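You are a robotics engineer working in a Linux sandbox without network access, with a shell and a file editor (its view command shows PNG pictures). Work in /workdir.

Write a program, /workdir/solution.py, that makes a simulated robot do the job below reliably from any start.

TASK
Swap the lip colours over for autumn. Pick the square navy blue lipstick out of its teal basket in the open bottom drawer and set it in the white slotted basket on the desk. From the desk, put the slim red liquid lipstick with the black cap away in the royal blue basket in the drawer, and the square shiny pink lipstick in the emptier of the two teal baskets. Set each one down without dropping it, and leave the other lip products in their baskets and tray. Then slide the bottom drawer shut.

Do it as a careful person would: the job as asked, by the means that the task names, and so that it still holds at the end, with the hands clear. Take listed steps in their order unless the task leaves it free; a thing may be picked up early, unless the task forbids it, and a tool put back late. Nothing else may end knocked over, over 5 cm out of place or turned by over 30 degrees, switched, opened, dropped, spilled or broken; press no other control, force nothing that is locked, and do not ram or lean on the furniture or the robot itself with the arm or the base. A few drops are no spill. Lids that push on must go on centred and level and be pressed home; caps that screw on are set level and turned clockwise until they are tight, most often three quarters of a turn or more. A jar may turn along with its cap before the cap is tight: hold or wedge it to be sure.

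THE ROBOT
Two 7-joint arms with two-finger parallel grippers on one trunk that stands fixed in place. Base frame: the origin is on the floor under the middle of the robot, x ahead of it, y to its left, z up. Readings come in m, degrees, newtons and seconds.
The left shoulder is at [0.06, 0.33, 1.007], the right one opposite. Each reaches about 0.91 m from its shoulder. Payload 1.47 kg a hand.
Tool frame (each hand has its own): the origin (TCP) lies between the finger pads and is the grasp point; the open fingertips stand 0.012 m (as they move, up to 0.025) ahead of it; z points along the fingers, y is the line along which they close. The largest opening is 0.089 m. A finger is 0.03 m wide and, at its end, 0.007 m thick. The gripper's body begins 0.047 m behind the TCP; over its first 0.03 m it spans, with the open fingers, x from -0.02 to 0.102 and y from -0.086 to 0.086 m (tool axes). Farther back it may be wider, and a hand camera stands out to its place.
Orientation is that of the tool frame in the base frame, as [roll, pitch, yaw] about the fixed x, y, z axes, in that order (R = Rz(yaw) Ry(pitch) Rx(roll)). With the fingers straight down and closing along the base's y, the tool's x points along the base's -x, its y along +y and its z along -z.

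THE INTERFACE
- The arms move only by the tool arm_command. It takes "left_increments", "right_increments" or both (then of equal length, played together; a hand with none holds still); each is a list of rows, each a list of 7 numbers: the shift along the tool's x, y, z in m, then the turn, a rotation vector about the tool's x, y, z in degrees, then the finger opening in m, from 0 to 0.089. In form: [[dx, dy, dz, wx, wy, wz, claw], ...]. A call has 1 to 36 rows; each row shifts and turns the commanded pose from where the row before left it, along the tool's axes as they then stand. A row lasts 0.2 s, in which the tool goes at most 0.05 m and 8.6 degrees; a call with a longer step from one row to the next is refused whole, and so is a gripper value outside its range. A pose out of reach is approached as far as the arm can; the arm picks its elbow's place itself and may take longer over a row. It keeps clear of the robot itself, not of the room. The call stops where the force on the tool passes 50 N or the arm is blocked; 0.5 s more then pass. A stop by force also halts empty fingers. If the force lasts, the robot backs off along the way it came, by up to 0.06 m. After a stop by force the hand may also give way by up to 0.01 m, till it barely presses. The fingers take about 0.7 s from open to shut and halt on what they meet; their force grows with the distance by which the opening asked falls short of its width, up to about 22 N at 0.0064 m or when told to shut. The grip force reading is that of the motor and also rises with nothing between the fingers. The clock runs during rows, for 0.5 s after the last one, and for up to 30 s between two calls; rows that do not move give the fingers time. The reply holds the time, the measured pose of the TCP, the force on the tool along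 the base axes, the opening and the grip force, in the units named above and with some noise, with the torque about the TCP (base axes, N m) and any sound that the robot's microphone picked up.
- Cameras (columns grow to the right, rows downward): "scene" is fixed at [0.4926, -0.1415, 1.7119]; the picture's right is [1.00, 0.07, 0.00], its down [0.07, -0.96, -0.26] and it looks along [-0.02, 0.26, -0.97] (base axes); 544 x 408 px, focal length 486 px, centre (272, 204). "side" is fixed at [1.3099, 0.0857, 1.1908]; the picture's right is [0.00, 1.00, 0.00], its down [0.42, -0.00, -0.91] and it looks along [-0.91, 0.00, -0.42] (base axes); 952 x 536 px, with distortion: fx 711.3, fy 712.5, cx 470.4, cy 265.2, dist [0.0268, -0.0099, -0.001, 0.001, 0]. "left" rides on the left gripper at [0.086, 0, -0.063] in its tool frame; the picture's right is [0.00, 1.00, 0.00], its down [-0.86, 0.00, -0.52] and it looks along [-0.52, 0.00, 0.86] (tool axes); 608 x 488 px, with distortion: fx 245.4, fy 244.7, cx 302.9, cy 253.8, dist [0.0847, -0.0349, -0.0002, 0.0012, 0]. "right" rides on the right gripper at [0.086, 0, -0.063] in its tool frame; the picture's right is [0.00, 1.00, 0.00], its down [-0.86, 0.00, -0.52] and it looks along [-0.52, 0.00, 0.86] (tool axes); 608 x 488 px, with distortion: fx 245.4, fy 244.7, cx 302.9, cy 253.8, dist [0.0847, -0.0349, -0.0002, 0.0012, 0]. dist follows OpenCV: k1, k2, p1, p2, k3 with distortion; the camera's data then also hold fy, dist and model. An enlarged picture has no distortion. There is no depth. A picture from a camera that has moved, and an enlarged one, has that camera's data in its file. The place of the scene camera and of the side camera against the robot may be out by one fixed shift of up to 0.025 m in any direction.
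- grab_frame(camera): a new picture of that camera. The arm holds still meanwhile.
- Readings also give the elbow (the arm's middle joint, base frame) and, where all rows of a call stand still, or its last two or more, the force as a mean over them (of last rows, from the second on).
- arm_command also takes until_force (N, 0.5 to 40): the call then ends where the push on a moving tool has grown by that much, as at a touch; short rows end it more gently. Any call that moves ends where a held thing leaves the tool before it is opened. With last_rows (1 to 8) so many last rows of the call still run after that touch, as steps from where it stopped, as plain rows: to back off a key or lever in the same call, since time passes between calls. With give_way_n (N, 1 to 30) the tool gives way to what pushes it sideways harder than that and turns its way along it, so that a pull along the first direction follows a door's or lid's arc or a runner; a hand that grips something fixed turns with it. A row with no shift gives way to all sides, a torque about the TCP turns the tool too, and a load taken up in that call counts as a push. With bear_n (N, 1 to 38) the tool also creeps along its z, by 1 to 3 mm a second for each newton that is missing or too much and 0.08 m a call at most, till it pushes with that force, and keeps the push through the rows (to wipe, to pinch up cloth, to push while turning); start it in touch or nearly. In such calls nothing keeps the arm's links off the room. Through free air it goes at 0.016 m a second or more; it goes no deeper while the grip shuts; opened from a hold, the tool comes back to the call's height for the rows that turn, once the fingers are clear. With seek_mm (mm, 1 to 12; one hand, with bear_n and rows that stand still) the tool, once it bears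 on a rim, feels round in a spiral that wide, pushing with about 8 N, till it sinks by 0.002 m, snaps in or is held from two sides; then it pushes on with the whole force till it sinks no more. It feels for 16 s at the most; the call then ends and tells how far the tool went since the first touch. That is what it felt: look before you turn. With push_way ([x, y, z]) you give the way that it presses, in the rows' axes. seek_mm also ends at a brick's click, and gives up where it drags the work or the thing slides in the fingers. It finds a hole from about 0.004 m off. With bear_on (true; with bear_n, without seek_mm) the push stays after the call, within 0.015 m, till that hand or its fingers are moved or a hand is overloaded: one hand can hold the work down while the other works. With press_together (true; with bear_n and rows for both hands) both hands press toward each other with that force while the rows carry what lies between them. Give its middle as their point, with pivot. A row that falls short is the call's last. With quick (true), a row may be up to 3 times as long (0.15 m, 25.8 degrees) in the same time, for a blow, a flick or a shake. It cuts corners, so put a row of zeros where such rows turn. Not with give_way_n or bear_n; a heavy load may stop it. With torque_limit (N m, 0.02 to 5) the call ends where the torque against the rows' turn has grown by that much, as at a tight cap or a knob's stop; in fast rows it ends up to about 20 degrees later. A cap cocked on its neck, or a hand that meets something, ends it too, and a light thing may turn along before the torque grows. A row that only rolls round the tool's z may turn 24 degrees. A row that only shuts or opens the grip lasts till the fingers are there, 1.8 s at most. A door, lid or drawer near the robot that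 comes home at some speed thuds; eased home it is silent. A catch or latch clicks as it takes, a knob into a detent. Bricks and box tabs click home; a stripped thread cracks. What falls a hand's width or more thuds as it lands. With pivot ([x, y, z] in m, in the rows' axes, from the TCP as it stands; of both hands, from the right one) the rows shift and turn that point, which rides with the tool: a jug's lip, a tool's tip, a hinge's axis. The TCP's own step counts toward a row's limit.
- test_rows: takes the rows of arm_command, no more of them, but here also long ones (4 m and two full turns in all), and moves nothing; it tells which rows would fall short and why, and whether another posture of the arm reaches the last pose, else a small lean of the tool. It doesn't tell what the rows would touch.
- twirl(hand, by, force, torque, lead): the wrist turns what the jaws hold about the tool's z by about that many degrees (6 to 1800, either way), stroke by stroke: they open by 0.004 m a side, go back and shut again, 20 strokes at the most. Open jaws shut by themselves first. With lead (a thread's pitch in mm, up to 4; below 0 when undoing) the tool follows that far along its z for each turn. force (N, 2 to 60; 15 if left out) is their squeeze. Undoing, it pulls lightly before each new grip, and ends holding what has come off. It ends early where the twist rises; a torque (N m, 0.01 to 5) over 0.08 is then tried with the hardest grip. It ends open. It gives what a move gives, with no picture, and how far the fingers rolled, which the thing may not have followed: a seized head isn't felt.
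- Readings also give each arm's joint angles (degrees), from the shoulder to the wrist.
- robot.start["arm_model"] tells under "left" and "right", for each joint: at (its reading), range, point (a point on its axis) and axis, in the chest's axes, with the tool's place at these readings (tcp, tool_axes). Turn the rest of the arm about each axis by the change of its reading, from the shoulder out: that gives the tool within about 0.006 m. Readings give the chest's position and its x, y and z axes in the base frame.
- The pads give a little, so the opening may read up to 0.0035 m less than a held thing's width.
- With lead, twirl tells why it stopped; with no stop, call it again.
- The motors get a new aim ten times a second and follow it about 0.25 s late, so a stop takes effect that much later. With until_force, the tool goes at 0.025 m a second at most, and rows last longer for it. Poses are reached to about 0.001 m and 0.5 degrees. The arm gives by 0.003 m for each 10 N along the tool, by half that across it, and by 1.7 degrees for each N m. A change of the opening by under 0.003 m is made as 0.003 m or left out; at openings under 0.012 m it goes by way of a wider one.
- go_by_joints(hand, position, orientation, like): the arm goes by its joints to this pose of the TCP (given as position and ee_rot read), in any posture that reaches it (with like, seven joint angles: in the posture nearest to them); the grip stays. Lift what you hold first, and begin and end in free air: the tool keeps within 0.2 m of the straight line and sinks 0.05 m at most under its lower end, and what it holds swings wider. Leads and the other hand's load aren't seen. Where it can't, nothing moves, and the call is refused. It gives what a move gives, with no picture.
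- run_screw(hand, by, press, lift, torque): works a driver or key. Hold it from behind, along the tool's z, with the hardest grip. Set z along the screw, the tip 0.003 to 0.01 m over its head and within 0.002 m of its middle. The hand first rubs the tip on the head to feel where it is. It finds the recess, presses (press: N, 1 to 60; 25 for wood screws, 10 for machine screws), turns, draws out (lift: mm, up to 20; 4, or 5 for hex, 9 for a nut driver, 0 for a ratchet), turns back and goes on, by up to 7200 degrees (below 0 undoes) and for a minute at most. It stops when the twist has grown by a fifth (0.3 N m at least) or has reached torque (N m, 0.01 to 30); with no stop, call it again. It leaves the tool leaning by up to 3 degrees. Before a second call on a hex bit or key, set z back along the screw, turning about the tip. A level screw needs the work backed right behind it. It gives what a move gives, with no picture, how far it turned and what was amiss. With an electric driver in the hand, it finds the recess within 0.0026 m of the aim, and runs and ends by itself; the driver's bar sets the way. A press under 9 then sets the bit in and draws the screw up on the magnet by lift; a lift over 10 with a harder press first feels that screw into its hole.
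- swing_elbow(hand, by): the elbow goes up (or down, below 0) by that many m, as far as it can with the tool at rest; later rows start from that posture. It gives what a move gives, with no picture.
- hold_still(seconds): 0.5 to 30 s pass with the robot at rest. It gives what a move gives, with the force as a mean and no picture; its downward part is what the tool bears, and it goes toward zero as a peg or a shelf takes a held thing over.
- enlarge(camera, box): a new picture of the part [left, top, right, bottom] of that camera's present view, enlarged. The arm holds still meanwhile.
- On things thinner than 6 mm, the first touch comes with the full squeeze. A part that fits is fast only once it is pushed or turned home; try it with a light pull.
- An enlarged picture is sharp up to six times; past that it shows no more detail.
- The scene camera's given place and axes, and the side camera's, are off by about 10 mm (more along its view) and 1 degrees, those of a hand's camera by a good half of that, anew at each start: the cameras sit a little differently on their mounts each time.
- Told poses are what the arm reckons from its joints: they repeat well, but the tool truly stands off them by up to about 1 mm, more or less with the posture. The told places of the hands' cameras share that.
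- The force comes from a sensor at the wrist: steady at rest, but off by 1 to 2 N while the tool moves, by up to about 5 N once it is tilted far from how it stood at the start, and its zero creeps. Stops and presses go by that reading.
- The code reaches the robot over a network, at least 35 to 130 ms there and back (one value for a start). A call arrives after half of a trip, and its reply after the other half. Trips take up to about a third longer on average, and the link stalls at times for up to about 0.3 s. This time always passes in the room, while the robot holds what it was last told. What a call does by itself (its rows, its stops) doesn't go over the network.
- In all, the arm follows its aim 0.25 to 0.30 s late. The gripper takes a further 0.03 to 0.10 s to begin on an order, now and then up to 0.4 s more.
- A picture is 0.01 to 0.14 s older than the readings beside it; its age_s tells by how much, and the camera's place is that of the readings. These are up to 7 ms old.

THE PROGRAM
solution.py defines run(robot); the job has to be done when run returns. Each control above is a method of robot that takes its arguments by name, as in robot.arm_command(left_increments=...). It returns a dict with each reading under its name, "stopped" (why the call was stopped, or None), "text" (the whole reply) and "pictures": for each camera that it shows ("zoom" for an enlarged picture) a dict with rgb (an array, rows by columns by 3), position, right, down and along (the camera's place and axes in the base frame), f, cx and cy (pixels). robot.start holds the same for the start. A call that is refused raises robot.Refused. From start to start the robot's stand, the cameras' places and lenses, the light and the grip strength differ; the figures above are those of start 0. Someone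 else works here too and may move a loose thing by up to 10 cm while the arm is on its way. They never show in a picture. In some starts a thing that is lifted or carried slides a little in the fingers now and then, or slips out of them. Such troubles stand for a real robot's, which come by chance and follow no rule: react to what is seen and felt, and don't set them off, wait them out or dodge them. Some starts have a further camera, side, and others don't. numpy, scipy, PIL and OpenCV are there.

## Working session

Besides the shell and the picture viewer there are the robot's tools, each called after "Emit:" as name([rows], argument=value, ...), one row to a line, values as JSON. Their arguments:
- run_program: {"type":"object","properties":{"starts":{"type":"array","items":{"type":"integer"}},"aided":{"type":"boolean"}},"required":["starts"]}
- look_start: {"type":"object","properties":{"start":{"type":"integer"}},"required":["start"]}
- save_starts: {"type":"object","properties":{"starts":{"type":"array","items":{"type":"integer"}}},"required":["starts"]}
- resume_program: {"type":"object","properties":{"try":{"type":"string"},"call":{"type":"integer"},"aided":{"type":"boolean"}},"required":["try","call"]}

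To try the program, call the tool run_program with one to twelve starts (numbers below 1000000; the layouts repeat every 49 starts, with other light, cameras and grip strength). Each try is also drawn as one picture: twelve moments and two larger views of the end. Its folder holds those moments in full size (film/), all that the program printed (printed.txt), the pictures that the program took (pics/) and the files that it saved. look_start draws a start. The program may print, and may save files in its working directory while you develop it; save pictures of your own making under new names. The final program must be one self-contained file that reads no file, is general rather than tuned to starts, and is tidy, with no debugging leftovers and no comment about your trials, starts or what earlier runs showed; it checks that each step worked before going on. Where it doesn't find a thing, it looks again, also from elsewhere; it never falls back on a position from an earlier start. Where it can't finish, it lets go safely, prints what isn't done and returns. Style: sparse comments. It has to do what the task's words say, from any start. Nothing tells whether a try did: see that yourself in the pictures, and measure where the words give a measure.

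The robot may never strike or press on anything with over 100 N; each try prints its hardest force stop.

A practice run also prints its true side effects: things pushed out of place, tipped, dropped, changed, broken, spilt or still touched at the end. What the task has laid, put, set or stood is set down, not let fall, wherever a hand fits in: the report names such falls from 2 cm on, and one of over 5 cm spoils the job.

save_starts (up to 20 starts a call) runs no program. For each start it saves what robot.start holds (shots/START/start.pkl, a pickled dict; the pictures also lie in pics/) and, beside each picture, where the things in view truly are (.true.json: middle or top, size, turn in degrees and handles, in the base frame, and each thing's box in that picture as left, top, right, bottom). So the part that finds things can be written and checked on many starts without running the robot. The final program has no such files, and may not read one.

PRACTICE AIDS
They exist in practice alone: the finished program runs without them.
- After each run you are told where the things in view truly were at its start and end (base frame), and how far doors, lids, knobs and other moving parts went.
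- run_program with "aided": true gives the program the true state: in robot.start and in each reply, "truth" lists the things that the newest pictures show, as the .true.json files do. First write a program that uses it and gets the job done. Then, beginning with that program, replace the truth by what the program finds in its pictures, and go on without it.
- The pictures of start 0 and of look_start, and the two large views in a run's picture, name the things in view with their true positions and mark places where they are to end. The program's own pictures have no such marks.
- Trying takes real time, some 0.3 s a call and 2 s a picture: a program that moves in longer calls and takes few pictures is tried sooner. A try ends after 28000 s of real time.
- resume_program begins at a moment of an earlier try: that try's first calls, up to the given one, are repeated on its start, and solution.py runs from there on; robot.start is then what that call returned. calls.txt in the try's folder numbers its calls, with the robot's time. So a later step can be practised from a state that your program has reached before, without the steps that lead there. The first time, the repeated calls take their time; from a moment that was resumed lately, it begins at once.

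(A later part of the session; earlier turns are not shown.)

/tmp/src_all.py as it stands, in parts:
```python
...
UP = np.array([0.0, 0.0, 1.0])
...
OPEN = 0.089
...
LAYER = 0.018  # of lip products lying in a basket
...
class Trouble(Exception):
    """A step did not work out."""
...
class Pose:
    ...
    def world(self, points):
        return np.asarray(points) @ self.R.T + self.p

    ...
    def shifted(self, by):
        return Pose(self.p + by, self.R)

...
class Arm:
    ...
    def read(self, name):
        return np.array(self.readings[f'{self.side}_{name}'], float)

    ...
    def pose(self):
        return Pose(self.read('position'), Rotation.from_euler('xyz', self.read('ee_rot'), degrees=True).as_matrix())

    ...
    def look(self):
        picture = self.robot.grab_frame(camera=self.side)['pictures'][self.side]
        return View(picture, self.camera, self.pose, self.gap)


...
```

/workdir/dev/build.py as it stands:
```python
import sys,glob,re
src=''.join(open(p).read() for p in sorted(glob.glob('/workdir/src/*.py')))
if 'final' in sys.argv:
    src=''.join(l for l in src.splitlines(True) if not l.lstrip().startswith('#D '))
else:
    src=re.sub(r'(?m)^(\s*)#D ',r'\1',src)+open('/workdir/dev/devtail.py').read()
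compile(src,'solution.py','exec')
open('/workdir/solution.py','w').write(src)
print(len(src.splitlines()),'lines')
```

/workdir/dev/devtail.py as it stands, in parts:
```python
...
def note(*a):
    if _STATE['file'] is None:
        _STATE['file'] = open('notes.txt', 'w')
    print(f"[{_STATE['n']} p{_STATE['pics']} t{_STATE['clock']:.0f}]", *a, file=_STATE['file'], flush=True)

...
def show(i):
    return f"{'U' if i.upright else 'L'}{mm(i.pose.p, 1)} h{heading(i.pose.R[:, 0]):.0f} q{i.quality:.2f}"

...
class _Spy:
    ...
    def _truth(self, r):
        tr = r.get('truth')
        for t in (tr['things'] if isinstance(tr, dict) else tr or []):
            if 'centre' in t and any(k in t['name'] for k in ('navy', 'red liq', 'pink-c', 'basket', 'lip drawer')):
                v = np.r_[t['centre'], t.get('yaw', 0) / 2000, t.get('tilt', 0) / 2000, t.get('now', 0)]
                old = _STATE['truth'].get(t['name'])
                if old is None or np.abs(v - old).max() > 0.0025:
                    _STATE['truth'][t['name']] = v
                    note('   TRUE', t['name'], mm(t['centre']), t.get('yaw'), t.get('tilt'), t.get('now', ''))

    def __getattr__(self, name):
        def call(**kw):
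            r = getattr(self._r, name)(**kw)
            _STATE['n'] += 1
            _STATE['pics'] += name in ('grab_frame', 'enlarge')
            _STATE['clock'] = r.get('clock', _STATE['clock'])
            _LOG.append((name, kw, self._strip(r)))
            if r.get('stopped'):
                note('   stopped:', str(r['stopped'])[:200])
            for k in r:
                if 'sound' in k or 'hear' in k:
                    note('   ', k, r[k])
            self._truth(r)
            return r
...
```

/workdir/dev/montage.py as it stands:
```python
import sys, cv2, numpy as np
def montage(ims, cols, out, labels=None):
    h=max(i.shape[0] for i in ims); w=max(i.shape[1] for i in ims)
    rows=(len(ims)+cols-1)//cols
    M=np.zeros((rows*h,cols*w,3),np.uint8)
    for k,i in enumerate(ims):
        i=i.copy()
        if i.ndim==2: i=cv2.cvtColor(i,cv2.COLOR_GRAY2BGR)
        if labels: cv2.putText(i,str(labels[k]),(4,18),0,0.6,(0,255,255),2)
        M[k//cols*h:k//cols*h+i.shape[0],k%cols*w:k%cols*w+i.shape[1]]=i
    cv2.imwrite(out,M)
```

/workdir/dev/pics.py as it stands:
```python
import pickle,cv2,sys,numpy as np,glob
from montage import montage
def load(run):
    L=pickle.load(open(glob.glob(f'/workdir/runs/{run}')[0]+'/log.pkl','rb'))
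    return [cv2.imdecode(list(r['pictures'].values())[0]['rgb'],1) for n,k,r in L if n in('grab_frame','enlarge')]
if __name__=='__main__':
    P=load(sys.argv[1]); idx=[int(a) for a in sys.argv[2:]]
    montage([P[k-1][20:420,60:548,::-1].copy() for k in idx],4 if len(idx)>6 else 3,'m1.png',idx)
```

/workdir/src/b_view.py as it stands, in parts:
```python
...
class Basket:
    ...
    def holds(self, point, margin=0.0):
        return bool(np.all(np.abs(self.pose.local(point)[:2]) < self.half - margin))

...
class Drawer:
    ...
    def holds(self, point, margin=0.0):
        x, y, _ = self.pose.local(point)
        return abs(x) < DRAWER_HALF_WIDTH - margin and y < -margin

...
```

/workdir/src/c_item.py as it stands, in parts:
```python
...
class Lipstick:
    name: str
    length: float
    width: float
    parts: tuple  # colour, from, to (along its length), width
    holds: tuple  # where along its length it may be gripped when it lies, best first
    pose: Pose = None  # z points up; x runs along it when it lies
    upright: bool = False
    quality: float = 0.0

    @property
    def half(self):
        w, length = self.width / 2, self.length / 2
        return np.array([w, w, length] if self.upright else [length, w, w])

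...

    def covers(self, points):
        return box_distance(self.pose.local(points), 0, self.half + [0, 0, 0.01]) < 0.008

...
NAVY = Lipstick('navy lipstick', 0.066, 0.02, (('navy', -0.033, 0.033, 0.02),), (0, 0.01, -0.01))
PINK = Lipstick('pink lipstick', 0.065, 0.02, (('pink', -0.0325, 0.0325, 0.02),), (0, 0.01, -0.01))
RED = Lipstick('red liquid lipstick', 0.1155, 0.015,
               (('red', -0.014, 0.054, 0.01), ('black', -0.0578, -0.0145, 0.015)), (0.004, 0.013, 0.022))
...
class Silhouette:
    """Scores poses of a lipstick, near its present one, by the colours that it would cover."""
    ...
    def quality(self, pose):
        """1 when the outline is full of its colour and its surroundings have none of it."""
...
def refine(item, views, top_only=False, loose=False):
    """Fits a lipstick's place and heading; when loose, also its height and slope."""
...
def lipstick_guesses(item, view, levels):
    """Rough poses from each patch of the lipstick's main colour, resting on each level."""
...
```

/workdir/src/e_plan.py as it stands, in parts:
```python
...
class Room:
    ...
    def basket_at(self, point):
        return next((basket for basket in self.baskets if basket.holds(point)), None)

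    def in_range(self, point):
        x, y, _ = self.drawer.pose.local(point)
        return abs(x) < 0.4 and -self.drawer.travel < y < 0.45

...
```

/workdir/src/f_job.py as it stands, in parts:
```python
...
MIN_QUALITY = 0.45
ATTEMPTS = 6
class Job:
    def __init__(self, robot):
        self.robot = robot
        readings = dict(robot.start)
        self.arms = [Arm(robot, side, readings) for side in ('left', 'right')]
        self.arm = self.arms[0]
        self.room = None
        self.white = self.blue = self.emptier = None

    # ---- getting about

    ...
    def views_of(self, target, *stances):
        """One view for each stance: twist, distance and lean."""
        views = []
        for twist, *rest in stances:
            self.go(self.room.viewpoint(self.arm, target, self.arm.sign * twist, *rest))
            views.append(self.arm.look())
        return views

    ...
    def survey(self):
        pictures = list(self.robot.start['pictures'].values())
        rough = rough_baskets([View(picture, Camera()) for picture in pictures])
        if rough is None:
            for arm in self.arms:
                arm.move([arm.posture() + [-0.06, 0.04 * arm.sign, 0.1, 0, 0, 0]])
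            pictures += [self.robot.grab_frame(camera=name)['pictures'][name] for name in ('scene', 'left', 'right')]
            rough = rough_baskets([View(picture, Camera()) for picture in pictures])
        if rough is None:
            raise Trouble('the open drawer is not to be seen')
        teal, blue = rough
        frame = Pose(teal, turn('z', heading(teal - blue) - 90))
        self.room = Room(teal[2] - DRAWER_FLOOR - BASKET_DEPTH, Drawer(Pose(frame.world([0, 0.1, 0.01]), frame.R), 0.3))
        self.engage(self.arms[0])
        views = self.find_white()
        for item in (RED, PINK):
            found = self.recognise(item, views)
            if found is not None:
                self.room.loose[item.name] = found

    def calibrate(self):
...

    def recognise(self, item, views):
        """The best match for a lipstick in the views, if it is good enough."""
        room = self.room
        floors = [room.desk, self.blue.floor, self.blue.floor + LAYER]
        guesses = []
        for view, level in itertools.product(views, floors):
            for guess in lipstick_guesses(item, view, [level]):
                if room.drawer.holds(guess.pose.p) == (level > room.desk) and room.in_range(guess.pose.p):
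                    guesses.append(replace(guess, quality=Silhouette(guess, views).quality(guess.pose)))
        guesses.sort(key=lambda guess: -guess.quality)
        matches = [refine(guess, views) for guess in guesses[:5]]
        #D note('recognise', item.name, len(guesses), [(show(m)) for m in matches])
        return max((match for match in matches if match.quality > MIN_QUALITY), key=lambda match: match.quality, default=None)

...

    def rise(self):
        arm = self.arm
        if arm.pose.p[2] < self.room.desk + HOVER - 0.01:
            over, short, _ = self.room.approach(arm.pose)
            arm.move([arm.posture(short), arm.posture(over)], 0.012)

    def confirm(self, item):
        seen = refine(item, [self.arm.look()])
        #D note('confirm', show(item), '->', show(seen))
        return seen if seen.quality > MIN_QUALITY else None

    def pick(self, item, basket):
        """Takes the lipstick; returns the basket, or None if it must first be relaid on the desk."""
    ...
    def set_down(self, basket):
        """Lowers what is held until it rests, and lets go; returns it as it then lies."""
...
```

View /workdir/dev/m1.png

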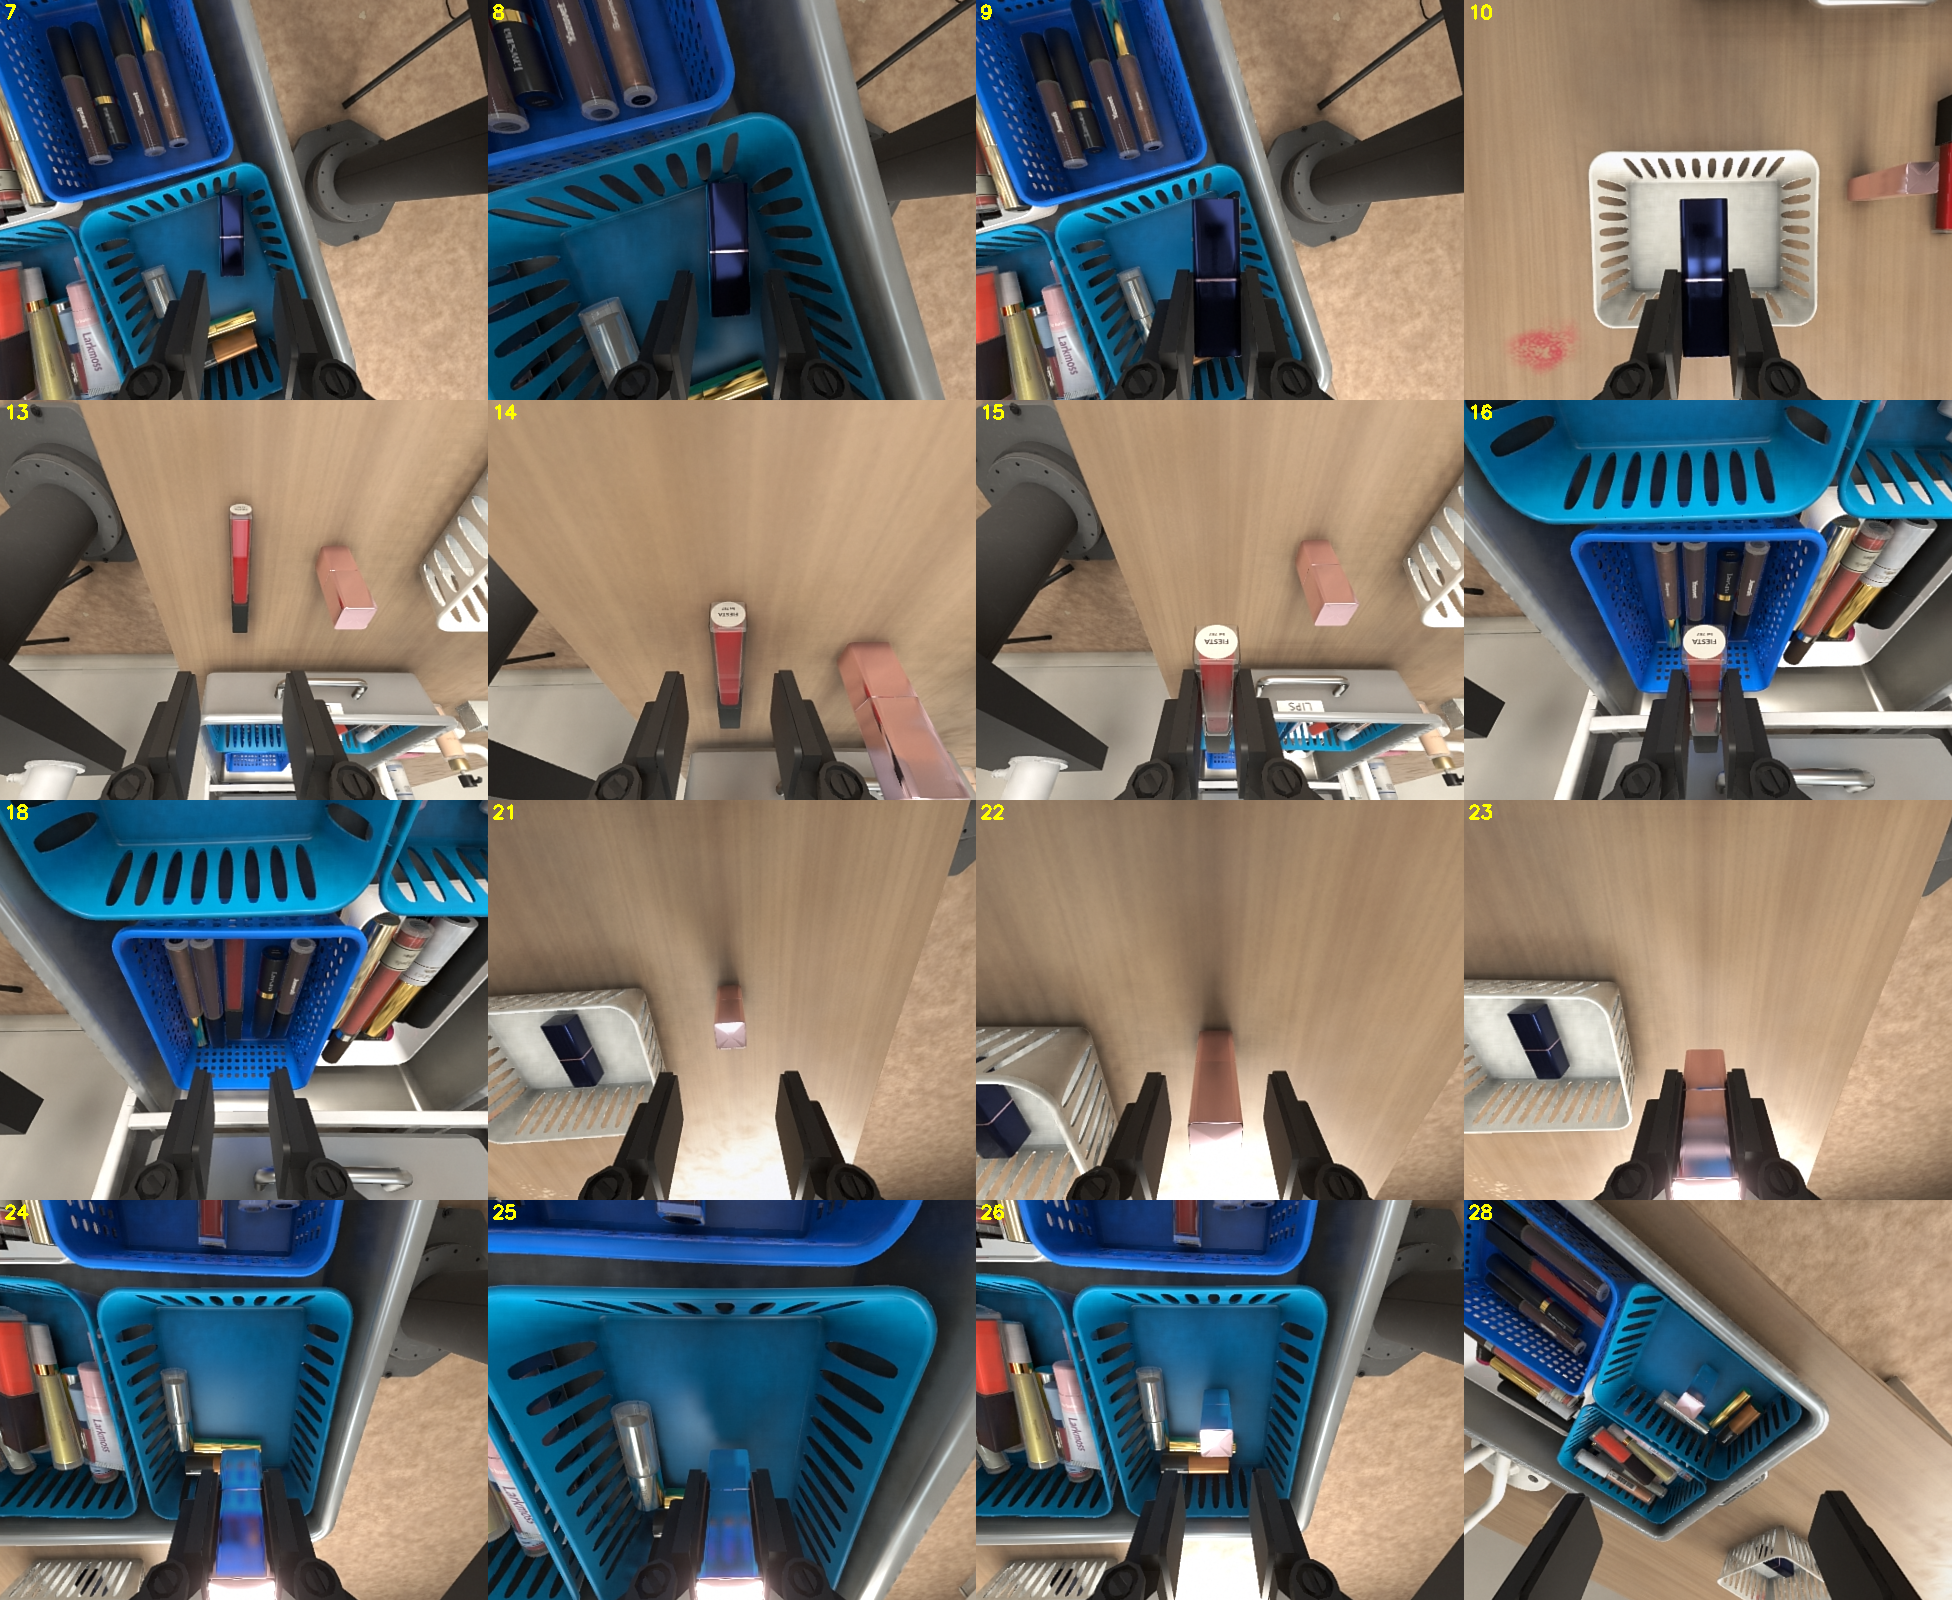

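```bash
cd /workdir; python - <<'E'
s=open('src/c_item.py').read()
s=s.replace('''    pose: Pose = None  # z''','''    mirror: bool = False
    pose: Pose = None  # z''')
s=s.replace("(('pink', -0.0325, 0.0325, 0.02),), (0, 0.01, -0.01))","(('pink', -0.0325, 0.0325, 0.02),), (0, 0.01, -0.01), mirror=True)")
open('src/c_item.py','w').write(s)
s=open('src/f_job.py').read()
a=s.index("    def recognise("); b=s.index("    def rise(")
s=s[:a]+'''    def top_only(self, item):
        """Among the baskets a mirror case shows its own colour only on top."""
        return item.mirror and self.room.basket_at(item.pose.p) is not None

    def likeness(self, item, views):
        return Silhouette(item, views, self.top_only(item)).quality(item.pose)

    def recognise(self, item, views, fresh=True):
        """The best match for a lipstick; if fresh, what lay in the drawer from the outset is no match."""
        room = self.room
        guesses = []
        for view, level in itertools.product(views, (room.desk, self.blue.floor, self.blue.floor + LAYER)):
            for guess in lipstick_guesses(item, view, [level]):
                if room.drawer.holds(guess.pose.p) == (level > room.desk) and room.in_range(guess.pose.p):
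                    if fresh or any(basket.kind == 'teal' and basket.holds(guess.pose.p) for basket in room.baskets):
                        guesses.append(guess)

        def merit(guess):
            old = fresh and room.drawer.holds(guess.pose.p) and not self.at_home(guess)
            return self.likeness(guess, views) - (max(self.likeness(guess, self.first_views), 0) if old else 0)

        matches = [refine(guess, views, self.top_only(guess)) for guess in sorted(guesses, key=merit)[-5:]]
        matches = [replace(match, quality=merit(match)) for match in matches]
        #D note('recognise', item.name, len(guesses), [(show(m)) for m in matches[::-1][:4]])
        return max((match for match in matches if match.quality > MIN_QUALITY), key=lambda match: match.quality, default=None)

    def at_home(self, item):
        home = self.homes.get(item.name)
        return home is not None and np.linalg.norm(home.pose.p - item.pose.p) < 0.05

    def search(self, item, last_seen):
        room = self.room
        self.arm.opening = OPEN
        spots = [[0, -0.12], [0, 0.15], [0.1, 0.22], [0, -0.24]]
        targets = [room.drawer.pose.world([x, y, -0.05]) for x, y in spots]
        if last_seen is not None:
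            targets.insert(0, np.r_[last_seen[:2], targets[0][2]])
        for target in targets:
            found = self.recognise(item, self.views_of(target, (-20, 0.2, 0), (-110, 0.18, 15)))
            if found is not None:
                return found
        return None

    # ---- moving a lipstick

    def transfer(self, item, basket):
        room = self.room
        found = room.loose.get(item.name)
        last_seen, placed = None, None
        for _ in range(ATTEMPTS):
            try:
                if self.arm.held is None:
                    found = found or self.search(item, last_seen) or placed
                    if found is None:
                        break
                    if basket.holds(found.pose.p, 0.005):
                        return
                    room.loose[item.name], last_seen, placed = found, found.pose.p, None
                    goal = self.pick(found, basket)
                found = None
                placed = self.set_down(goal)
                last_seen = placed.pose.p
                found = self.confirm(placed, placed.lowered(goal.floor if goal else room.desk))
                if found is not None and basket.holds(found.pose.p, 0.005):
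                    return
            except Slipped as trouble:
                #D note('slipped', trouble)
                found, last_seen = None, self.arm.pose.p
                self.rise()
            except Trouble as trouble:
                #D note('trouble', trouble)
                found = None
                self.rise()
        raise Trouble(f'the {item.name} could not be put in its place')

'''+s[b:]
s=s.replace('''    def confirm(self, item):
        seen = refine(item, [self.arm.look()])
        #D note('confirm', show(item), '->', show(seen))
''','''    def confirm(self, *guesses):
        view = self.arm.look()
        seen = max((refine(guess, [view], self.top_only(guess)) for guess in guesses), key=lambda item: item.quality)
        #D note('confirm', show(guesses[0]), '->', show(seen))
''')
s=s.replace('''        for item in (RED, PINK):
            found = self.recognise(item, views)
            if found is not None:
                self.room.loose[item.name] = found
''','''        found = [self.recognise(NAVY, self.first_views, fresh=False), self.recognise(RED, views), self.recognise(PINK, views)]
        self.homes = {item.name: item for item in found if item is not None}
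        self.room.loose.update(self.homes)
''')
s=s.replace('''        self.white = self.blue = self.emptier = None
''','''        self.white = self.blue = self.emptier = None
        self.first_views, self.homes = [], {}
''')
open('src/f_job.py','w').write(s)
s=open('src/c_item.py').read()
s=s.replace('''    def covers(''','''    def lowered(self, level):
        return replace(self, pose=self.pose.shifted(UP * (level - self.bottom)))

    def covers(''')
open('src/c_item.py','w').write(s)
s=open('dev/devtail.py').read()
s=s.replace("if 'centre' in t and any(","if 'centre' in t and not t['name'].endswith(' cap') and any(")
s=s.replace("str(r['stopped'])[:200])","str(r['stopped'])[:150].replace('the force on the tool changed by as much as was asked; the commanded pose now lies on the row','FELT').split(\"'s line\")[0])")
open('dev/devtail.py','w').write(s)
E
python dev/build.py
```

```text
1480 lines
```

Emit:
run_program(starts=[1,2,3,11], aided=true)

```text
start 1: the program ran to its end; ended at 205 s after 82 calls; force stops 0; side effects: none; picture: runs/007_start1/film.png
truly, at the start (base frame, m): navy-cased mocha lipstick middle [0.459, -0.098, 0.74], turned 163.0 degrees; white basket top [0.67, 0.2, 0.722], turned -90.0 degrees; red liquid lipstick middle [0.46, 0.156, 0.728], turned 180.0 degrees; blue basket top [0.493, -0.247, 0.73], turned 179.0 degrees; pink-cased rose lipstick middle [0.53, 0.16, 0.735], turned 180.0 degrees; nudes basket top [0.482, -0.082, 0.73], turned -179.0 degrees; lip drawer middle [0.55, -0.183, 0.747], slid to 0.32 (shut 0.0, open 0.32); beige concealer middle [0.46, -0.398, 0.928], turned 180.0 degrees; bronzer compact lid middle [0.535, -0.38, 0.93], turned to -0.0 degrees (shut 0.0, open 125.0); bronzer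 compact middle [0.535, -0.38, 0.924], turned 180.0 degrees; pink-cased rose lipstick cap middle [0.53, 0.16, 0.767], turned 180.0 degrees; teal-cased black mascara middle [0.475, -0.401, 0.832], turned 180.0 degrees; nude lip liner middle [0.448, -0.415, 0.828], turned 180.0 degrees; blue basket middle [0.493, -0.247, 0.756], turned 179.0 degrees; hand mirror middle [0.55, -0.47, 1.026], turned -172.0 degrees; red liquid lipstick cap middle [0.46, 0.136, 0.728], turned 180.0 degrees
truly, at the end (base frame, m): navy-cased mocha lipstick middle [0.671, 0.183, 0.732], turned 0.0 degrees; white basket top [0.671, 0.201, 0.722], turned -90.0 degrees; red liquid lipstick middle [0.494, -0.549, 0.738], turned 178.0 degrees; pink-cased rose lipstick middle [0.482, -0.402, 0.745], turned -179.0 degrees; lip drawer middle [0.55, -0.503, 0.747], slid to 0.0 (shut 0.0, open 0.32); hand mirror middle [0.55, -0.47, 1.026], turned -172.0 degrees; beige concealer middle [0.46, -0.398, 0.928], turned 180.0 degrees; bronzer compact lid middle [0.535, -0.38, 0.93], turned to -0.0 degrees (shut 0.0, open 125.0); face drawer middle [0.55, -0.503, 0.939], slid to 0.0 (shut 0.0, open 0.32); teal-cased black mascara middle [0.475, -0.401, 0.832], turned 180.0 degrees; comb middle [0.55, -0.62, 1.022], turned 174.0 degrees; pink-cased rose lipstick cap middle [0.482, -0.402, 0.777], turned -179.0 degrees; eye drawer middle [0.55, -0.503, 0.843], slid to 0.0 (shut 0.0, open 0.32); green eyeshadow palette lid middle [0.585, -0.38, 0.834], turned to -0.0 degrees (shut 0.0, open 125.0); nudes basket middle [0.478, -0.402, 0.756], turned 180.0 degrees; green eyeshadow palette middle [0.585, -0.38, 0.828], turned 180.0 degrees
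truly, parts that move: lip drawer slides from 0 (shut) to 320 (open) mm: 320 at the start, -0 to 320 on the way, 0 at the end; bronzer compact lid turns from 0 (shut) to 125 (open) degrees: -0 at the start, -0 to -0 on the way, -0 at the end; face drawer slides from 0 (shut) to 320 (open) mm: 0 at the start, 0 to 0 on the way, 0 at the end; clear-capped taupe lipstick sleeve turns from 0 (shut) to 540 (open) degrees: 0 at the start, 0 to 0 on the way, 0 at the end; eye drawer slides from 0 (shut) to 320 (open) mm: 0 at the start, 0 to 0 on the way, 0 at the end; green eyeshadow palette lid turns from 0 (shut) to 125 (open) degrees: -0 at the start, -0 to -0 on the way, -0 at the end

start 2: the program ran to its end; ended at 40 s after 22 calls; force stops 0; side effects: none; picture: runs/007_start2/film.png
truly, at the start (base frame, m): navy-cased mocha lipstick middle [0.609, -0.098, 0.74], turned 163.0 degrees; white basket top [0.82, 0.2, 0.722], turned -90.0 degrees; red liquid lipstick middle [0.61, 0.156, 0.728], turned 180.0 degrees; blue basket top [0.643, -0.247, 0.73], turned 179.0 degrees; pink-cased rose lipstick middle [0.68, 0.16, 0.735], turned 180.0 degrees; nudes basket top [0.632, -0.083, 0.73], turned -179.0 degrees; lip drawer middle [0.7, -0.183, 0.747], slid to 0.32 (shut 0.0, open 0.32); beige concealer middle [0.61, -0.398, 0.928], turned 180.0 degrees; bronzer compact lid middle [0.685, -0.38, 0.93], turned to -0.0 degrees (shut 0.0, open 125.0); nude lip liner middle [0.598, -0.415, 0.828], turned 180.0 degrees; navy-cased mocha lipstick cap middle [0.599, -0.13, 0.74], turned 163.0 degrees; teal-cased black mascara middle [0.625, -0.401, 0.832], turned 180.0 degrees; copper lip gloss middle [0.618, -0.237, 0.738], turned 177.0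 degrees; blue basket middle [0.643, -0.247, 0.756], turned 179.0 degrees; copper lip gloss cap middle [0.617, -0.258, 0.738], turned 177.0 degrees; red liquid lipstick cap middle [0.61, 0.136, 0.728], turned 180.0 degrees
truly, at the end (base frame, m): navy-cased mocha lipstick middle [0.609, -0.098, 0.74], turned 163.0 degrees; white basket top [0.82, 0.2, 0.722], turned -90.0 degrees; red liquid lipstick middle [0.61, 0.156, 0.728], turned 180.0 degrees; blue basket top [0.643, -0.247, 0.73], turned 179.0 degrees; pink-cased rose lipstick middle [0.68, 0.16, 0.735], turned 180.0 degrees; nudes basket top [0.632, -0.083, 0.73], turned -179.0 degrees; lip drawer middle [0.7, -0.183, 0.747], slid to 0.32 (shut 0.0, open 0.32); beige concealer middle [0.61, -0.398, 0.928], turned 180.0 degrees; hand mirror middle [0.7, -0.47, 1.026], turned -172.0 degrees; nude lip liner middle [0.598, -0.415, 0.828], turned 180.0 degrees; teal-cased black mascara middle [0.625, -0.401, 0.832], turned 180.0 degrees; bronzer compact lid middle [0.685, -0.38, 0.93], turned to -0.0 degrees (shut 0.0, open 125.0)
truly, parts that move: lip drawer slides from 0 (shut) to 320 (open) mm: 320 at the start, 320 to 320 on the way, 320 at the end; bronzer compact lid turns from 0 (shut) to 125 (open) degrees: -0 at the start, -0 to -0 on the way, -0 at the end; clear-capped taupe lipstick sleeve turns from 0 (shut) to 540 (open) degrees: 0 at the start, 0 to 0 on the way, 0 at the end
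Not done: finding the baskets, putting the navy lipstick in the white basket, putting the red liquid lipstick in the blue basket, putting the pink lipstick in the emptier teal basket, shutting the drawer; the white basket is not to be found.

start 3: the program ran to its end; ended at 39 s after 22 calls; force stops 0; side effects: none; picture: runs/007_start3/film.png
truly, at the start (base frame, m): navy-cased mocha lipstick middle [0.509, -0.098, 0.74], turned 163.0 degrees; white basket top [0.72, 0.2, 0.722], turned -90.0 degrees; red liquid lipstick middle [0.51, 0.156, 0.728], turned 180.0 degrees; blue basket top [0.543, -0.247, 0.73], turned 179.0 degrees; pink-cased rose lipstick middle [0.58, 0.16, 0.735], turned 180.0 degrees; nudes basket top [0.532, -0.083, 0.73], turned -179.0 degrees; lip drawer middle [0.6, -0.183, 0.747], slid to 0.32 (shut 0.0, open 0.32); beige concealer middle [0.51, -0.398, 0.928], turned 180.0 degrees; bronzer compact lid middle [0.585, -0.38, 0.93], turned to -0.0 degrees (shut 0.0, open 125.0); bronzer compact middle [0.585, -0.38, 0.924], turned 180.0 degrees; beige concealer cap middle [0.51, -0.419, 0.928], turned 180.0 degrees; pink-cased rose lipstick cap middle [0.58, 0.16, 0.767], turned 180.0 degrees; hand mirror middle [0.6, -0.47, 1.026], turned -172.0 degrees; navy-cased mocha lipstick cap middle [0.499, -0.13, 0.74], turned 163.0 degrees; teal-cased black mascara middle [0.525, -0.401, 0.832], turned 180.0 degrees; nude lip liner middle [0.498, -0.415, 0.828], turned 180.0 degrees
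truly, at the end (base frame, m): navy-cased mocha lipstick middle [0.509, -0.098, 0.74], turned 163.0 degrees; white basket top [0.72, 0.2, 0.722], turned -90.0 degrees; red liquid lipstick middle [0.51, 0.156, 0.728], turned 180.0 degrees; blue basket top [0.543, -0.247, 0.73], turned 179.0 degrees; pink-cased rose lipstick middle [0.58, 0.16, 0.735], turned 180.0 degrees; nudes basket top [0.532, -0.083, 0.73], turned -179.0 degrees; lip drawer middle [0.6, -0.183, 0.747], slid to 0.32 (shut 0.0, open 0.32); beige concealer cap middle [0.51, -0.419, 0.928], turned 180.0 degrees; hand mirror middle [0.6, -0.47, 1.026], turned -172.0 degrees; bronzer compact lid middle [0.585, -0.38, 0.93], turned to -0.0 degrees (shut 0.0, open 125.0); nude lip liner middle [0.498, -0.415, 0.828], turned 180.0 degrees; pressed foundation compact lid middle [0.585, -0.475, 0.93], turned to -0.0 degrees (shut 0.0, open 125.0); teal-cased black mascara middle [0.525, -0.401, 0.832], turned 180.0 degrees; face drawer middle [0.6, -0.503, 0.939], slid to 0.0 (shut 0.0, open 0.32); comb middle [0.6, -0.62, 1.022], turned 174.0 degrees; eye drawer middle [0.6, -0.503, 0.843], slid to 0.0 (shut 0.0, open 0.32)
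truly, parts that move: lip drawer slides from 0 (shut) to 320 (open) mm: 320 at the start, 320 to 320 on the way, 320 at the end; bronzer compact lid turns from 0 (shut) to 125 (open) degrees: -0 at the start, -0 to -0 on the way, -0 at the end; pressed foundation compact lid turns from 0 (shut) to 125 (open) degrees: -0 at the start, -0 to -0 on the way, -0 at the end; clear-capped taupe lipstick sleeve turns from 0 (shut) to 540 (open) degrees: 0 at the start, 0 to 0 on the way, 0 at the end; face drawer slides from 0 (shut) to 320 (open) mm: 0 at the start, 0 to 0 on the way, 0 at the end; eye drawer slides from 0 (shut) to 320 (open) mm: 0 at the start, 0 to 0 on the way, 0 at the end
Not done: finding the baskets, putting the navy lipstick in the white basket, putting the red liquid lipstick in the blue basket, putting the pink lipstick in the emptier teal basket, shutting the drawer; the white basket is not to be found.

start 11: the program ran to its end; ended at 219 s after 91 calls; force stops 0; side effects: none; picture: runs/007_start11/film.png
truly, at the start (base frame, m): navy-cased mocha lipstick middle [0.459, -0.148, 0.74], turned 163.0 degrees; white basket top [0.67, 0.15, 0.722], turned -90.0 degrees; red liquid lipstick middle [0.46, 0.106, 0.728], turned 180.0 degrees; blue basket top [0.493, -0.297, 0.73], turned 179.0 degrees; pink-cased rose lipstick middle [0.53, 0.11, 0.735], turned 180.0 degrees; nudes basket top [0.482, -0.132, 0.73], turned -179.0 degrees; lip drawer middle [0.55, -0.233, 0.747], slid to 0.32 (shut 0.0, open 0.32); pink-cased rose lipstick cap middle [0.53, 0.11, 0.767], turned 180.0 degrees; bronzer compact middle [0.535, -0.43, 0.924], turned 180.0 degrees; red liquid lipstick cap middle [0.46, 0.086, 0.728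], turned 180.0 degrees; beige concealer cap middle [0.46, -0.469, 0.928], turned 180.0 degrees; hand mirror middle [0.55, -0.52, 1.026], turned -172.0 degrees; teal-cased black mascara middle [0.475, -0.451, 0.832], turned 180.0 degrees; nude lip liner middle [0.448, -0.465, 0.828], turned 180.0 degrees; blush compact lid middle [0.625, -0.43, 0.93], turned to -0.0 degrees (shut 0.0, open 125.0); bronze-cased brown lipstick cap middle [0.481, -0.072, 0.739], turned 91.0 degrees
truly, at the end (base frame, m): navy-cased mocha lipstick middle [0.655, 0.15, 0.732], turned -90.0 degrees; white basket top [0.67, 0.15, 0.722], turned -90.0 degrees; red liquid lipstick middle [0.475, -0.599, 0.738], turned 178.0 degrees; pink-cased rose lipstick middle [0.482, -0.462, 0.745], turned -179.0 degrees; lip drawer middle [0.55, -0.553, 0.747], slid to -0.0 (shut 0.0, open 0.32); beige concealer cap middle [0.46, -0.469, 0.928], turned 180.0 degrees; hand mirror middle [0.55, -0.52, 1.026], turned -172.0 degrees; nude lip liner middle [0.448, -0.465, 0.828], turned 180.0 degrees; pressed foundation compact lid middle [0.535, -0.525, 0.93], turned to -0.0 degrees (shut 0.0, open 125.0); face drawer middle [0.55, -0.553, 0.939], slid to 0.0 (shut 0.0, open 0.32); comb middle [0.55, -0.67, 1.022], turned 174.0 degrees; pink-cased rose lipstick cap middle [0.482, -0.462, 0.777], turned -179.0 degrees; eye drawer middle [0.55, -0.553, 0.843], slid to 0.0 (shut 0.0, open 0.32); nudes basket middle [0.478, -0.451, 0.756], turned 180.0 degrees; slim gold-cased sand lipstick cap middle [0.471, -0.409, 0.737], turned 87.0 degrees; bronze-cased brown lipstick cap middle [0.478, -0.391, 0.739], turned 89.0 degrees
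truly, parts that move: lip drawer slides from 0 (shut) to 320 (open) mm: 320 at the start, -0 to 320 on the way, -0 at the end; blush compact lid turns from 0 (shut) to 125 (open) degrees: -0 at the start, -0 to -0 on the way, -0 at the end; pressed foundation compact lid turns from 0 (shut) to 125 (open) degrees: -0 at the start, -0 to -0 on the way, -0 at the end; clear-capped taupe lipstick sleeve turns from 0 (shut) to 540 (open) degrees: 0 at the start, 0 to 0 on the way, 0 at the end; face drawer slides from 0 (shut) to 320 (open) mm: 0 at the start, 0 to 0 on the way, 0 at the end; eye drawer slides from 0 (shut) to 320 (open) mm: 0 at the start, 0 to 0 on the way, 0 at the end
```

```bash
cd /workdir; cut -c1-220 runs/007_start1/notes.txt; for s in 2 3; do grep -v TRUE runs/007_start$s/notes.txt | cut -c1-250; done; grep -v 'TRUE\|stopped' runs/007_start11/notes.txt | cut -c1-200; cd dev; python - <<'E'
from pics import *
ims=[]
for r in('007_start2','007_start3'):
    P=load(r); ims+=[P[k][:400,:,::-1].copy() for k in (4,5,6)]
montage(ims,3,'m1.png')
E
```

```text
[0 p0 t0]    TRUE navy-cased mocha lipstick (459 -98 740) 163.0 90 
[0 p0 t0]    TRUE red liquid lipstick (460 156 728) 180.0 90 
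[0 p0 t0]    TRUE pink-cased rose lipstick (530 160 735) 180.0 0 
[0 p0 t0]    TRUE lip drawer (550 -183 747) None None 0.32
[0 p0 t0]    TRUE blue basket (493 -247 756) 179.0 0 
[2 p0 t6]    TRUE nudes basket (482 -82 756) -179.0 0 
[9 p4 t14] calibrated left desk 0.7201 drawer (554 13 792) -0.0 travel 0.3185 ['(482 -82 784)', '(613 -86 784)', '(494 -246 784)'] wood [ 0.14 -0.12]
[10 p4 t18]    TRUE white basket (670 200 748) -90.0 0 
[13 p6 t22] white [('(670 200 776)', np.float64(1.0))]
[13 p6 t22] recognise navy lipstick 226 ['L(454 -115.4 740.1) h72 q0.74', 'L(454 -115.4 740.1) h72 q0.74', 'L(454 -115.4 740.1) h72 q0.74', 'L(454 -115.4 740.1) h72 q0.74']
[13 p6 t22] recognise red liquid lipstick 12 ['L(459.7 141.2 727.6) h90 q0.60', 'L(459.7 141.1 727.6) h90 q0.60', 'L(459.5 181 727.6) h-90 q0.34', 'L(459.6 180.9 727.6) h-90 q0.34']
[13 p6 t22] recognise pink lipstick 112 ['U(577 -81.2 762.6) h7 q0.72', 'U(582.8 -65.2 780.6) h8 q0.65', 'U(530.3 159.7 752.6) h-2 q0.71', 'U(530.3 159.8 752.6) h-2 q0.71']
[13 p6 t22] grip left cost 12.3 p (463 -95 762) lean [-15. -25.] yaw -106 ext 0.491 open 0.030 hold (9 0 30)
[15 p7 t31] confirm L(454 -115.4 740.1) h72 q0.74 -> L(454.2 -115.3 740.1) h73 q0.87
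[18 p8 t40] at grip (1.6 -0.4 2.6) [-0.7 -0.1  2. ]
[19 p8 t42]    TRUE nudes basket (478 -82 756) 180.0 0 
[19 p8 t42] gripped 0.0204 27.7 [ 0.4 -0.5  2.7]
[20 p8 t44]    TRUE navy-cased mocha lipstick (465 -91 839) 162.0 90 
[21 p9 t44] set down left cost 1.6 p (670 181 753) lean [ 0. 28.] yaw 90 ext 0.591 open 0.030 hold (7 0 28)
[22 p9 t54]    TRUE navy-cased mocha lipstick (629 266 841) -33.0 103 
[23 p9 t57]    TRUE navy-cased mocha lipstick (671 172 841) 0.0 90 
[24 p10 t57] basket white 0.94 (-0 -0.4 0)
[25 p10 t62]    TRUE navy-cased mocha lipstick (670 173 751) 0.0 90 
[27 p11 t66]    stopped: stopped in row 17 (left hand): FELT
[27 p11 t66]    TRUE navy-cased mocha lipstick (671 183 732) 0.0 90 
[27 p11 t66] touched (0.2 0.5 1.6) [0.6 0.6 1.4]
[31 p12 t72] confirm L(670.5 200.8 730.8) h-90 q0.74 -> L(670.6 200.5 730.8) h-89 q0.79
[31 p12 t72] grip left cost 2.9 p (460 167 747) lean [  0. -10.] yaw 90 ext 0.342 open 0.039 hold (-22 0 24)
[33 p13 t78] confirm L(459.7 141.2 727.6) h90 q0.60 -> L(459.9 137.6 727.6) h90 q0.62
[36 p14 t87]    stopped: stopped in row 18 (left hand): FELT
[37 p14 t88] at grip (-0.6 1.4 -0.2) [ 0.   0.  -0.3]
[38 p14 t90] gripped 0.0151 28.1 [ 0.   0.1 -0.1]
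[39 p14 t92]    TRUE red liquid lipstick (461 159 840) 180.0 90 
[40 p15 t92] set down left cost 1.8 p (498 -221 776) lean [ -2. -10.] yaw 81 ext 0.600 open 0.025 hold (-21 0 24)
[41 p15 t98]    TRUE red liquid lipstick (497 -225 841) 171.0 90 
[42 p16 t98] basket blue 0.86 (-0.3 -0 0)
[43 p16 t102]    TRUE red liquid lipstick (498 -225 776) 171.0 89 
[45 p17 t106]    stopped: stopped in row 17 (left hand): FELT
[45 p17 t106]    TRUE red liquid lipstick (497 -229 755) 171.0 90 
[45 p17 t106] touched (-0.4 0.8 0.4) [-0.2 -0.1  0.4]
[47 p17 t108]    TRUE red liquid lipstick (494 -229 738) 178.0 90 
[49 p18 t111] confirm L(494.6 -246.5 755.2) h81 q0.60 -> L(492.9 -247.8 737.7) h88 q0.56
[49 p18 t111] trouble there is no room to grip the pink lipstick
[53 p20 t122] recognise pink lipstick 190 ['U(531.7 156.3 752.6) h9 q0.78', 'U(531.7 156.3 752.6) h10 q0.78', 'U(531.1 158 752.6) h84 q0.77', 'U(531.7 156.3 752.6) h9 q0.78']
[53 p20 t122] grip left cost 0.2 p (532 156 765) lean [0. 0.] yaw -80 ext 0.427 open 0.044 hold (0 0 12)
[55 p21 t127] confirm U(531.7 156.3 752.6) h10 q0.78 -> U(531 159.4 752.6) h2 q0.86
[58 p22 t135] at grip (0.4 -0.3 -0.4) [ 0.3  0.  -0.2]
[59 p22 t137]    TRUE pink-cased rose lipstick (531 160 735) -177.0 0 
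[59 p22 t137] gripped 0.0199 28.0 [ 0.2  0.  -0.1]
[60 p22 t140]    TRUE pink-cased rose lipstick (531 160 830) -178.0 0 
[61 p23 t140] set down left cost 0.5 p (482 -83 776) lean [0. 0.] yaw -89 ext 0.515 open 0.030 hold (-0 0 13)
[62 p23 t144]    TRUE pink-cased rose lipstick (481 -82 828) -178.0 0 
[63 p24 t144] basket teal 0.88 (-3.5 0.7 0)
[64 p24 t148]    TRUE pink-cased rose lipstick (483 -81 765) -179.0 0 
[66 p25 t152]    stopped: stopped in row 16 (left hand): FELT
[66 p25 t152]    TRUE pink-cased rose lipstick (483 -82 744) -179.0 0 
[66 p25 t152] touched (0.1 -0.3 0.3) [ 0.  -0.1  0.5]
[70 p26 t157] confirm U(482.6 -82.1 763.2) h1 q0.78 -> U(482.6 -77 762.7) h4 q0.52
[70 p26 t157] push right cost 4.0 p (458 31 771) lean [ 12. -42.] yaw 90 ext 0.565 open 0.000
[75 p27 t176]    TRUE red liquid lipstick (494 -239 738) 178.0 90 
[75 p27 t176]    TRUE pink-cased rose lipstick (482 -92 745) -179.0 0 
[75 p27 t176]    TRUE lip drawer (550 -193 747) None None 0.3099
[75 p27 t176]    TRUE nudes basket (478 -92 756) 180.0 0 
[75 p27 t176] drawer (0.3 -15.1 0.3) [ 2.6  6.5 -2.1]
[76 p27 t188]    TRUE red liquid lipstick (494 -512 738) 178.0 90 
[76 p27 t188]    TRUE pink-cased rose lipstick (482 -365 745) -179.0 0 
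[76 p27 t188]    TRUE lip drawer (550 -466 747) None None 0.0372
[76 p27 t188]    TRUE nudes basket (478 -364 756) 180.0 0 
[77 p27 t189]    TRUE red liquid lipstick (494 -527 738) 178.0 90 
[77 p27 t189]    TRUE pink-cased rose lipstick (482 -380 745) -179.0 0 
[77 p27 t189]    TRUE lip drawer (550 -481 747) None None 0.0215
[77 p27 t189]    TRUE nudes basket (478 -380 756) 180.0 0 
[77 p27 t189] drawer (-0.6 -303.4 1) [-0.8  6.3 -2. ]
[78 p27 t196]    stopped: stopped in row 29 (right hand): FELT
[78 p27 t196]    TRUE red liquid lipstick (494 -549 738) 178.0 90 
[78 p27 t196]    TRUE pink-cased rose lipstick (482 -402 745) -179.0 0 
[78 p27 t196]    TRUE lip drawer (550 -503 747) None None -0.0
[78 p27 t196]    TRUE nudes basket (478 -402 756) 180.0 0 
[78 p27 t196] drawer (-0.7 -324.7 1.1) [ 0.5  0.8 -0.3] 0.3185000000000001
[82 p28 t205] end; cpu 20
[9 p4 t13] calibrated left desk 0.7198 drawer (705 14 791) 0.1 travel 0.3193 ['(633 -81 783)', '(764 -85 783)', '(645 -245 783)'] wood [ 0.11 -0.04]
[13 p6 t21] white []
[17 p8 t28] white [('(1112 283 775)', np.float64(0.53)), ('(666 52 775)', np.float64(0.3))]
[21 p10 t36] white [('(604 49 775)', np.float64(0.05))]
[22 p10 t40] end; cpu 2
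[9 p4 t14] calibrated left desk 0.7198 drawer (600 14 791) 0.0 travel 0.319 ['(533 -82 783)', '(663 -85 783)', '(545 -245 783)'] wood [ 0.12 -0.12]
[13 p6 t21] white []
[17 p8 t28] white []
[21 p10 t36] white []
[22 p10 t39] end; cpu 2
[9 p4 t14] calibrated left desk 0.7207 drawer (554 -38 792) -0.1 travel 0.319 ['(482 -133 784)', '(612 -138 784)', '(493 -297 784)'] wood [ 0.15 -0.1 ]
[13 p6 t21] white [('(670 149 776)', np.float64(1.0))]
[13 p6 t21] recognise navy lipstick 158 ['L(453.6 -166.1 740.7) h72 q0.73', 'L(453.6 -166.1 740.7) h72 q0.73', 'L(453.6 -166.1 740.7) h72 q0.73', 'L(453.6 -166.1 740.7) h72 q0.73']
[13 p6 t21] recognise red liquid lipstick 8 ['L(459.5 90.5 728.2) h90 q0.56', 'L(459.5 90.5 728.2) h90 q0.56', 'L(459.7 130.4 728.2) h-90 q0.31', 'L(459.6 130.4 728.2) h-90 q0.31']
[13 p6 t21] recognise pink lipstick 84 ['U(530.5 108.9 753.2) h-5 q0.63', 'U(530.4 108.9 753.2) h-5 q0.63', 'U(530.5 108.9 753.2) h86 q0.63', 'U(530.5 108.9 753.2) h85 q0.63']
[13 p6 t21] grip left cost 11.8 p (463 -154 763) lean [-16.  -5.] yaw -107 ext 0.585 open 0.030 hold (10 0 25)
[15 p7 t30] confirm L(453.6 -166.1 740.7) h72 q0.73 -> L(453.5 -164 740.7) h74 q0.76
[18 p8 t39] at grip (-0.7 -0.5 2.2) [ 0.5 -0.9  2.6]
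[19 p8 t40] gripped 0.0204 23.9 [0.3 1.3 2.7]
[21 p9 t43] set down left cost 0.9 p (656 149 754) lean [10. -0.] yaw -0 ext 0.508 open 0.030 hold (11 0 23)
[23 p10 t48] basket white 0.91 (-0.2 -0 0)
[26 p11 t57] touched (-0.7 -0.8 2.8) [0.5 0.3 0.5]
[30 p12 t62] confirm L(670.1 149.5 729.9) h-180 q0.73 -> L(670.2 149 729.9) h-180 q0.77
[30 p12 t62] grip right cost 5.1 p (459 120 749) lean [  0. -20.] yaw 90 ext 0.594 open 0.039 hold (-21 0 30)
[39 p16 t85] calibrated right desk 0.7203 drawer (552 -38 792) -0.0 travel 0.3168 ['(479 -131 784)', '(613 -137 784)', '(494 -295 784)'] wood [ 0.13 -0.14]
[41 p17 t90] confirm L(459.5 90.5 728.2) h90 q0.56 -> L(460 81.7 728.2) h89 q0.61
[41 p17 t90] grip right cost 4.3 p (458 104 749) lean [ 7. -0.] yaw 89 ext 0.494 open 0.039 hold (-22 0 21)
[43 p18 t97] confirm L(460 81.7 728.2) h89 q0.61 -> L(460.3 89 728.2) h90 q0.76
[43 p18 t97] grip right cost 4.0 p (460 119 749) lean [ -0. -20.] yaw 90 ext 0.594 open 0.039 hold (-21 0 30)
[45 p19 t103] confirm L(460.3 89 728.2) h90 q0.76 -> L(460 72.6 728.2) h90 q0.61
[45 p19 t103] grip right cost 4.3 p (458 95 749) lean [ 7. -0.] yaw 90 ext 0.486 open 0.039 hold (-22 -0 21)
[47 p20 t112] confirm L(460 72.6 728.2) h90 q0.61 -> L(460.2 88.9 728.2) h90 q0.77
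[51 p21 t122] at grip (-0.3 1.2 0.6) [-0.3  0.2  0. ]
[52 p21 t124] gripped 0.0152 23.9 [-0.3 -0.1  0.8]
[54 p22 t127] set down right cost 1.5 p (474 -275 776) lean [ 8. -0.] yaw 89 ext 0.309 open 0.025 hold (-22 -0 20)
[56 p23 t132] basket blue 0.91 (0.6 0.3 0)
[59 p24 t140] touched (0.2 0.8 2) [-0.2  0.   0.3]
[63 p25 t145] confirm L(477.8 -296.7 754.4) h89 q0.61 -> L(474.5 -296.9 739.3) h87 q0.66
[63 p25 t145] grip right cost 0.2 p (530 109 766) lean [0. 0.] yaw -5 ext 0.567 open 0.044 hold (0 0 12)
[65 p26 t150] confirm U(530.5 108.9 753.2) h85 q0.63 -> U(530.3 109.7 753.2) h89 q0.92
[68 p27 t158] at grip (0.5 -0.2 -0.7) [-0.4  0.2  0.1]
[69 p27 t159] gripped 0.02 24.1 [-0.4  0.2  0.1]
[71 p28 t162] set down right cost 0.2 p (482 -142 776) lean [0. 0.] yaw 1 ext 0.386 open 0.030 hold (-0 0 13)
[73 p29 t166] basket teal 0.54 (-0.9 1.7 0)
[76 p30 t173] touched (0.6 0.4 0) [-0.1  0.2  0.2]
[80 p31 t178] confirm U(482.3 -142.6 763.2) h91 q0.63 -> U(483.4 -142.5 763.2) h90 q0.87
[80 p31 t178] push right cost 6.4 p (450 -21 773) lean [ 12. -35.] yaw 90 ext 0.494 open 0.000
[84 p32 t192] drawer (0.4 -17.3 0.6) [ 0.3  4.9 -2.1]
[86 p32 t205] drawer (-1 -303.7 1) [0.3 4.  1.2]
[87 p32 t211]     heard thud
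[87 p32 t211] drawer (-1 -323.4 0.1) [ 0.1  0.8 -0.5] 0.3190000000000001
[91 p33 t219] end; cpu 37
```

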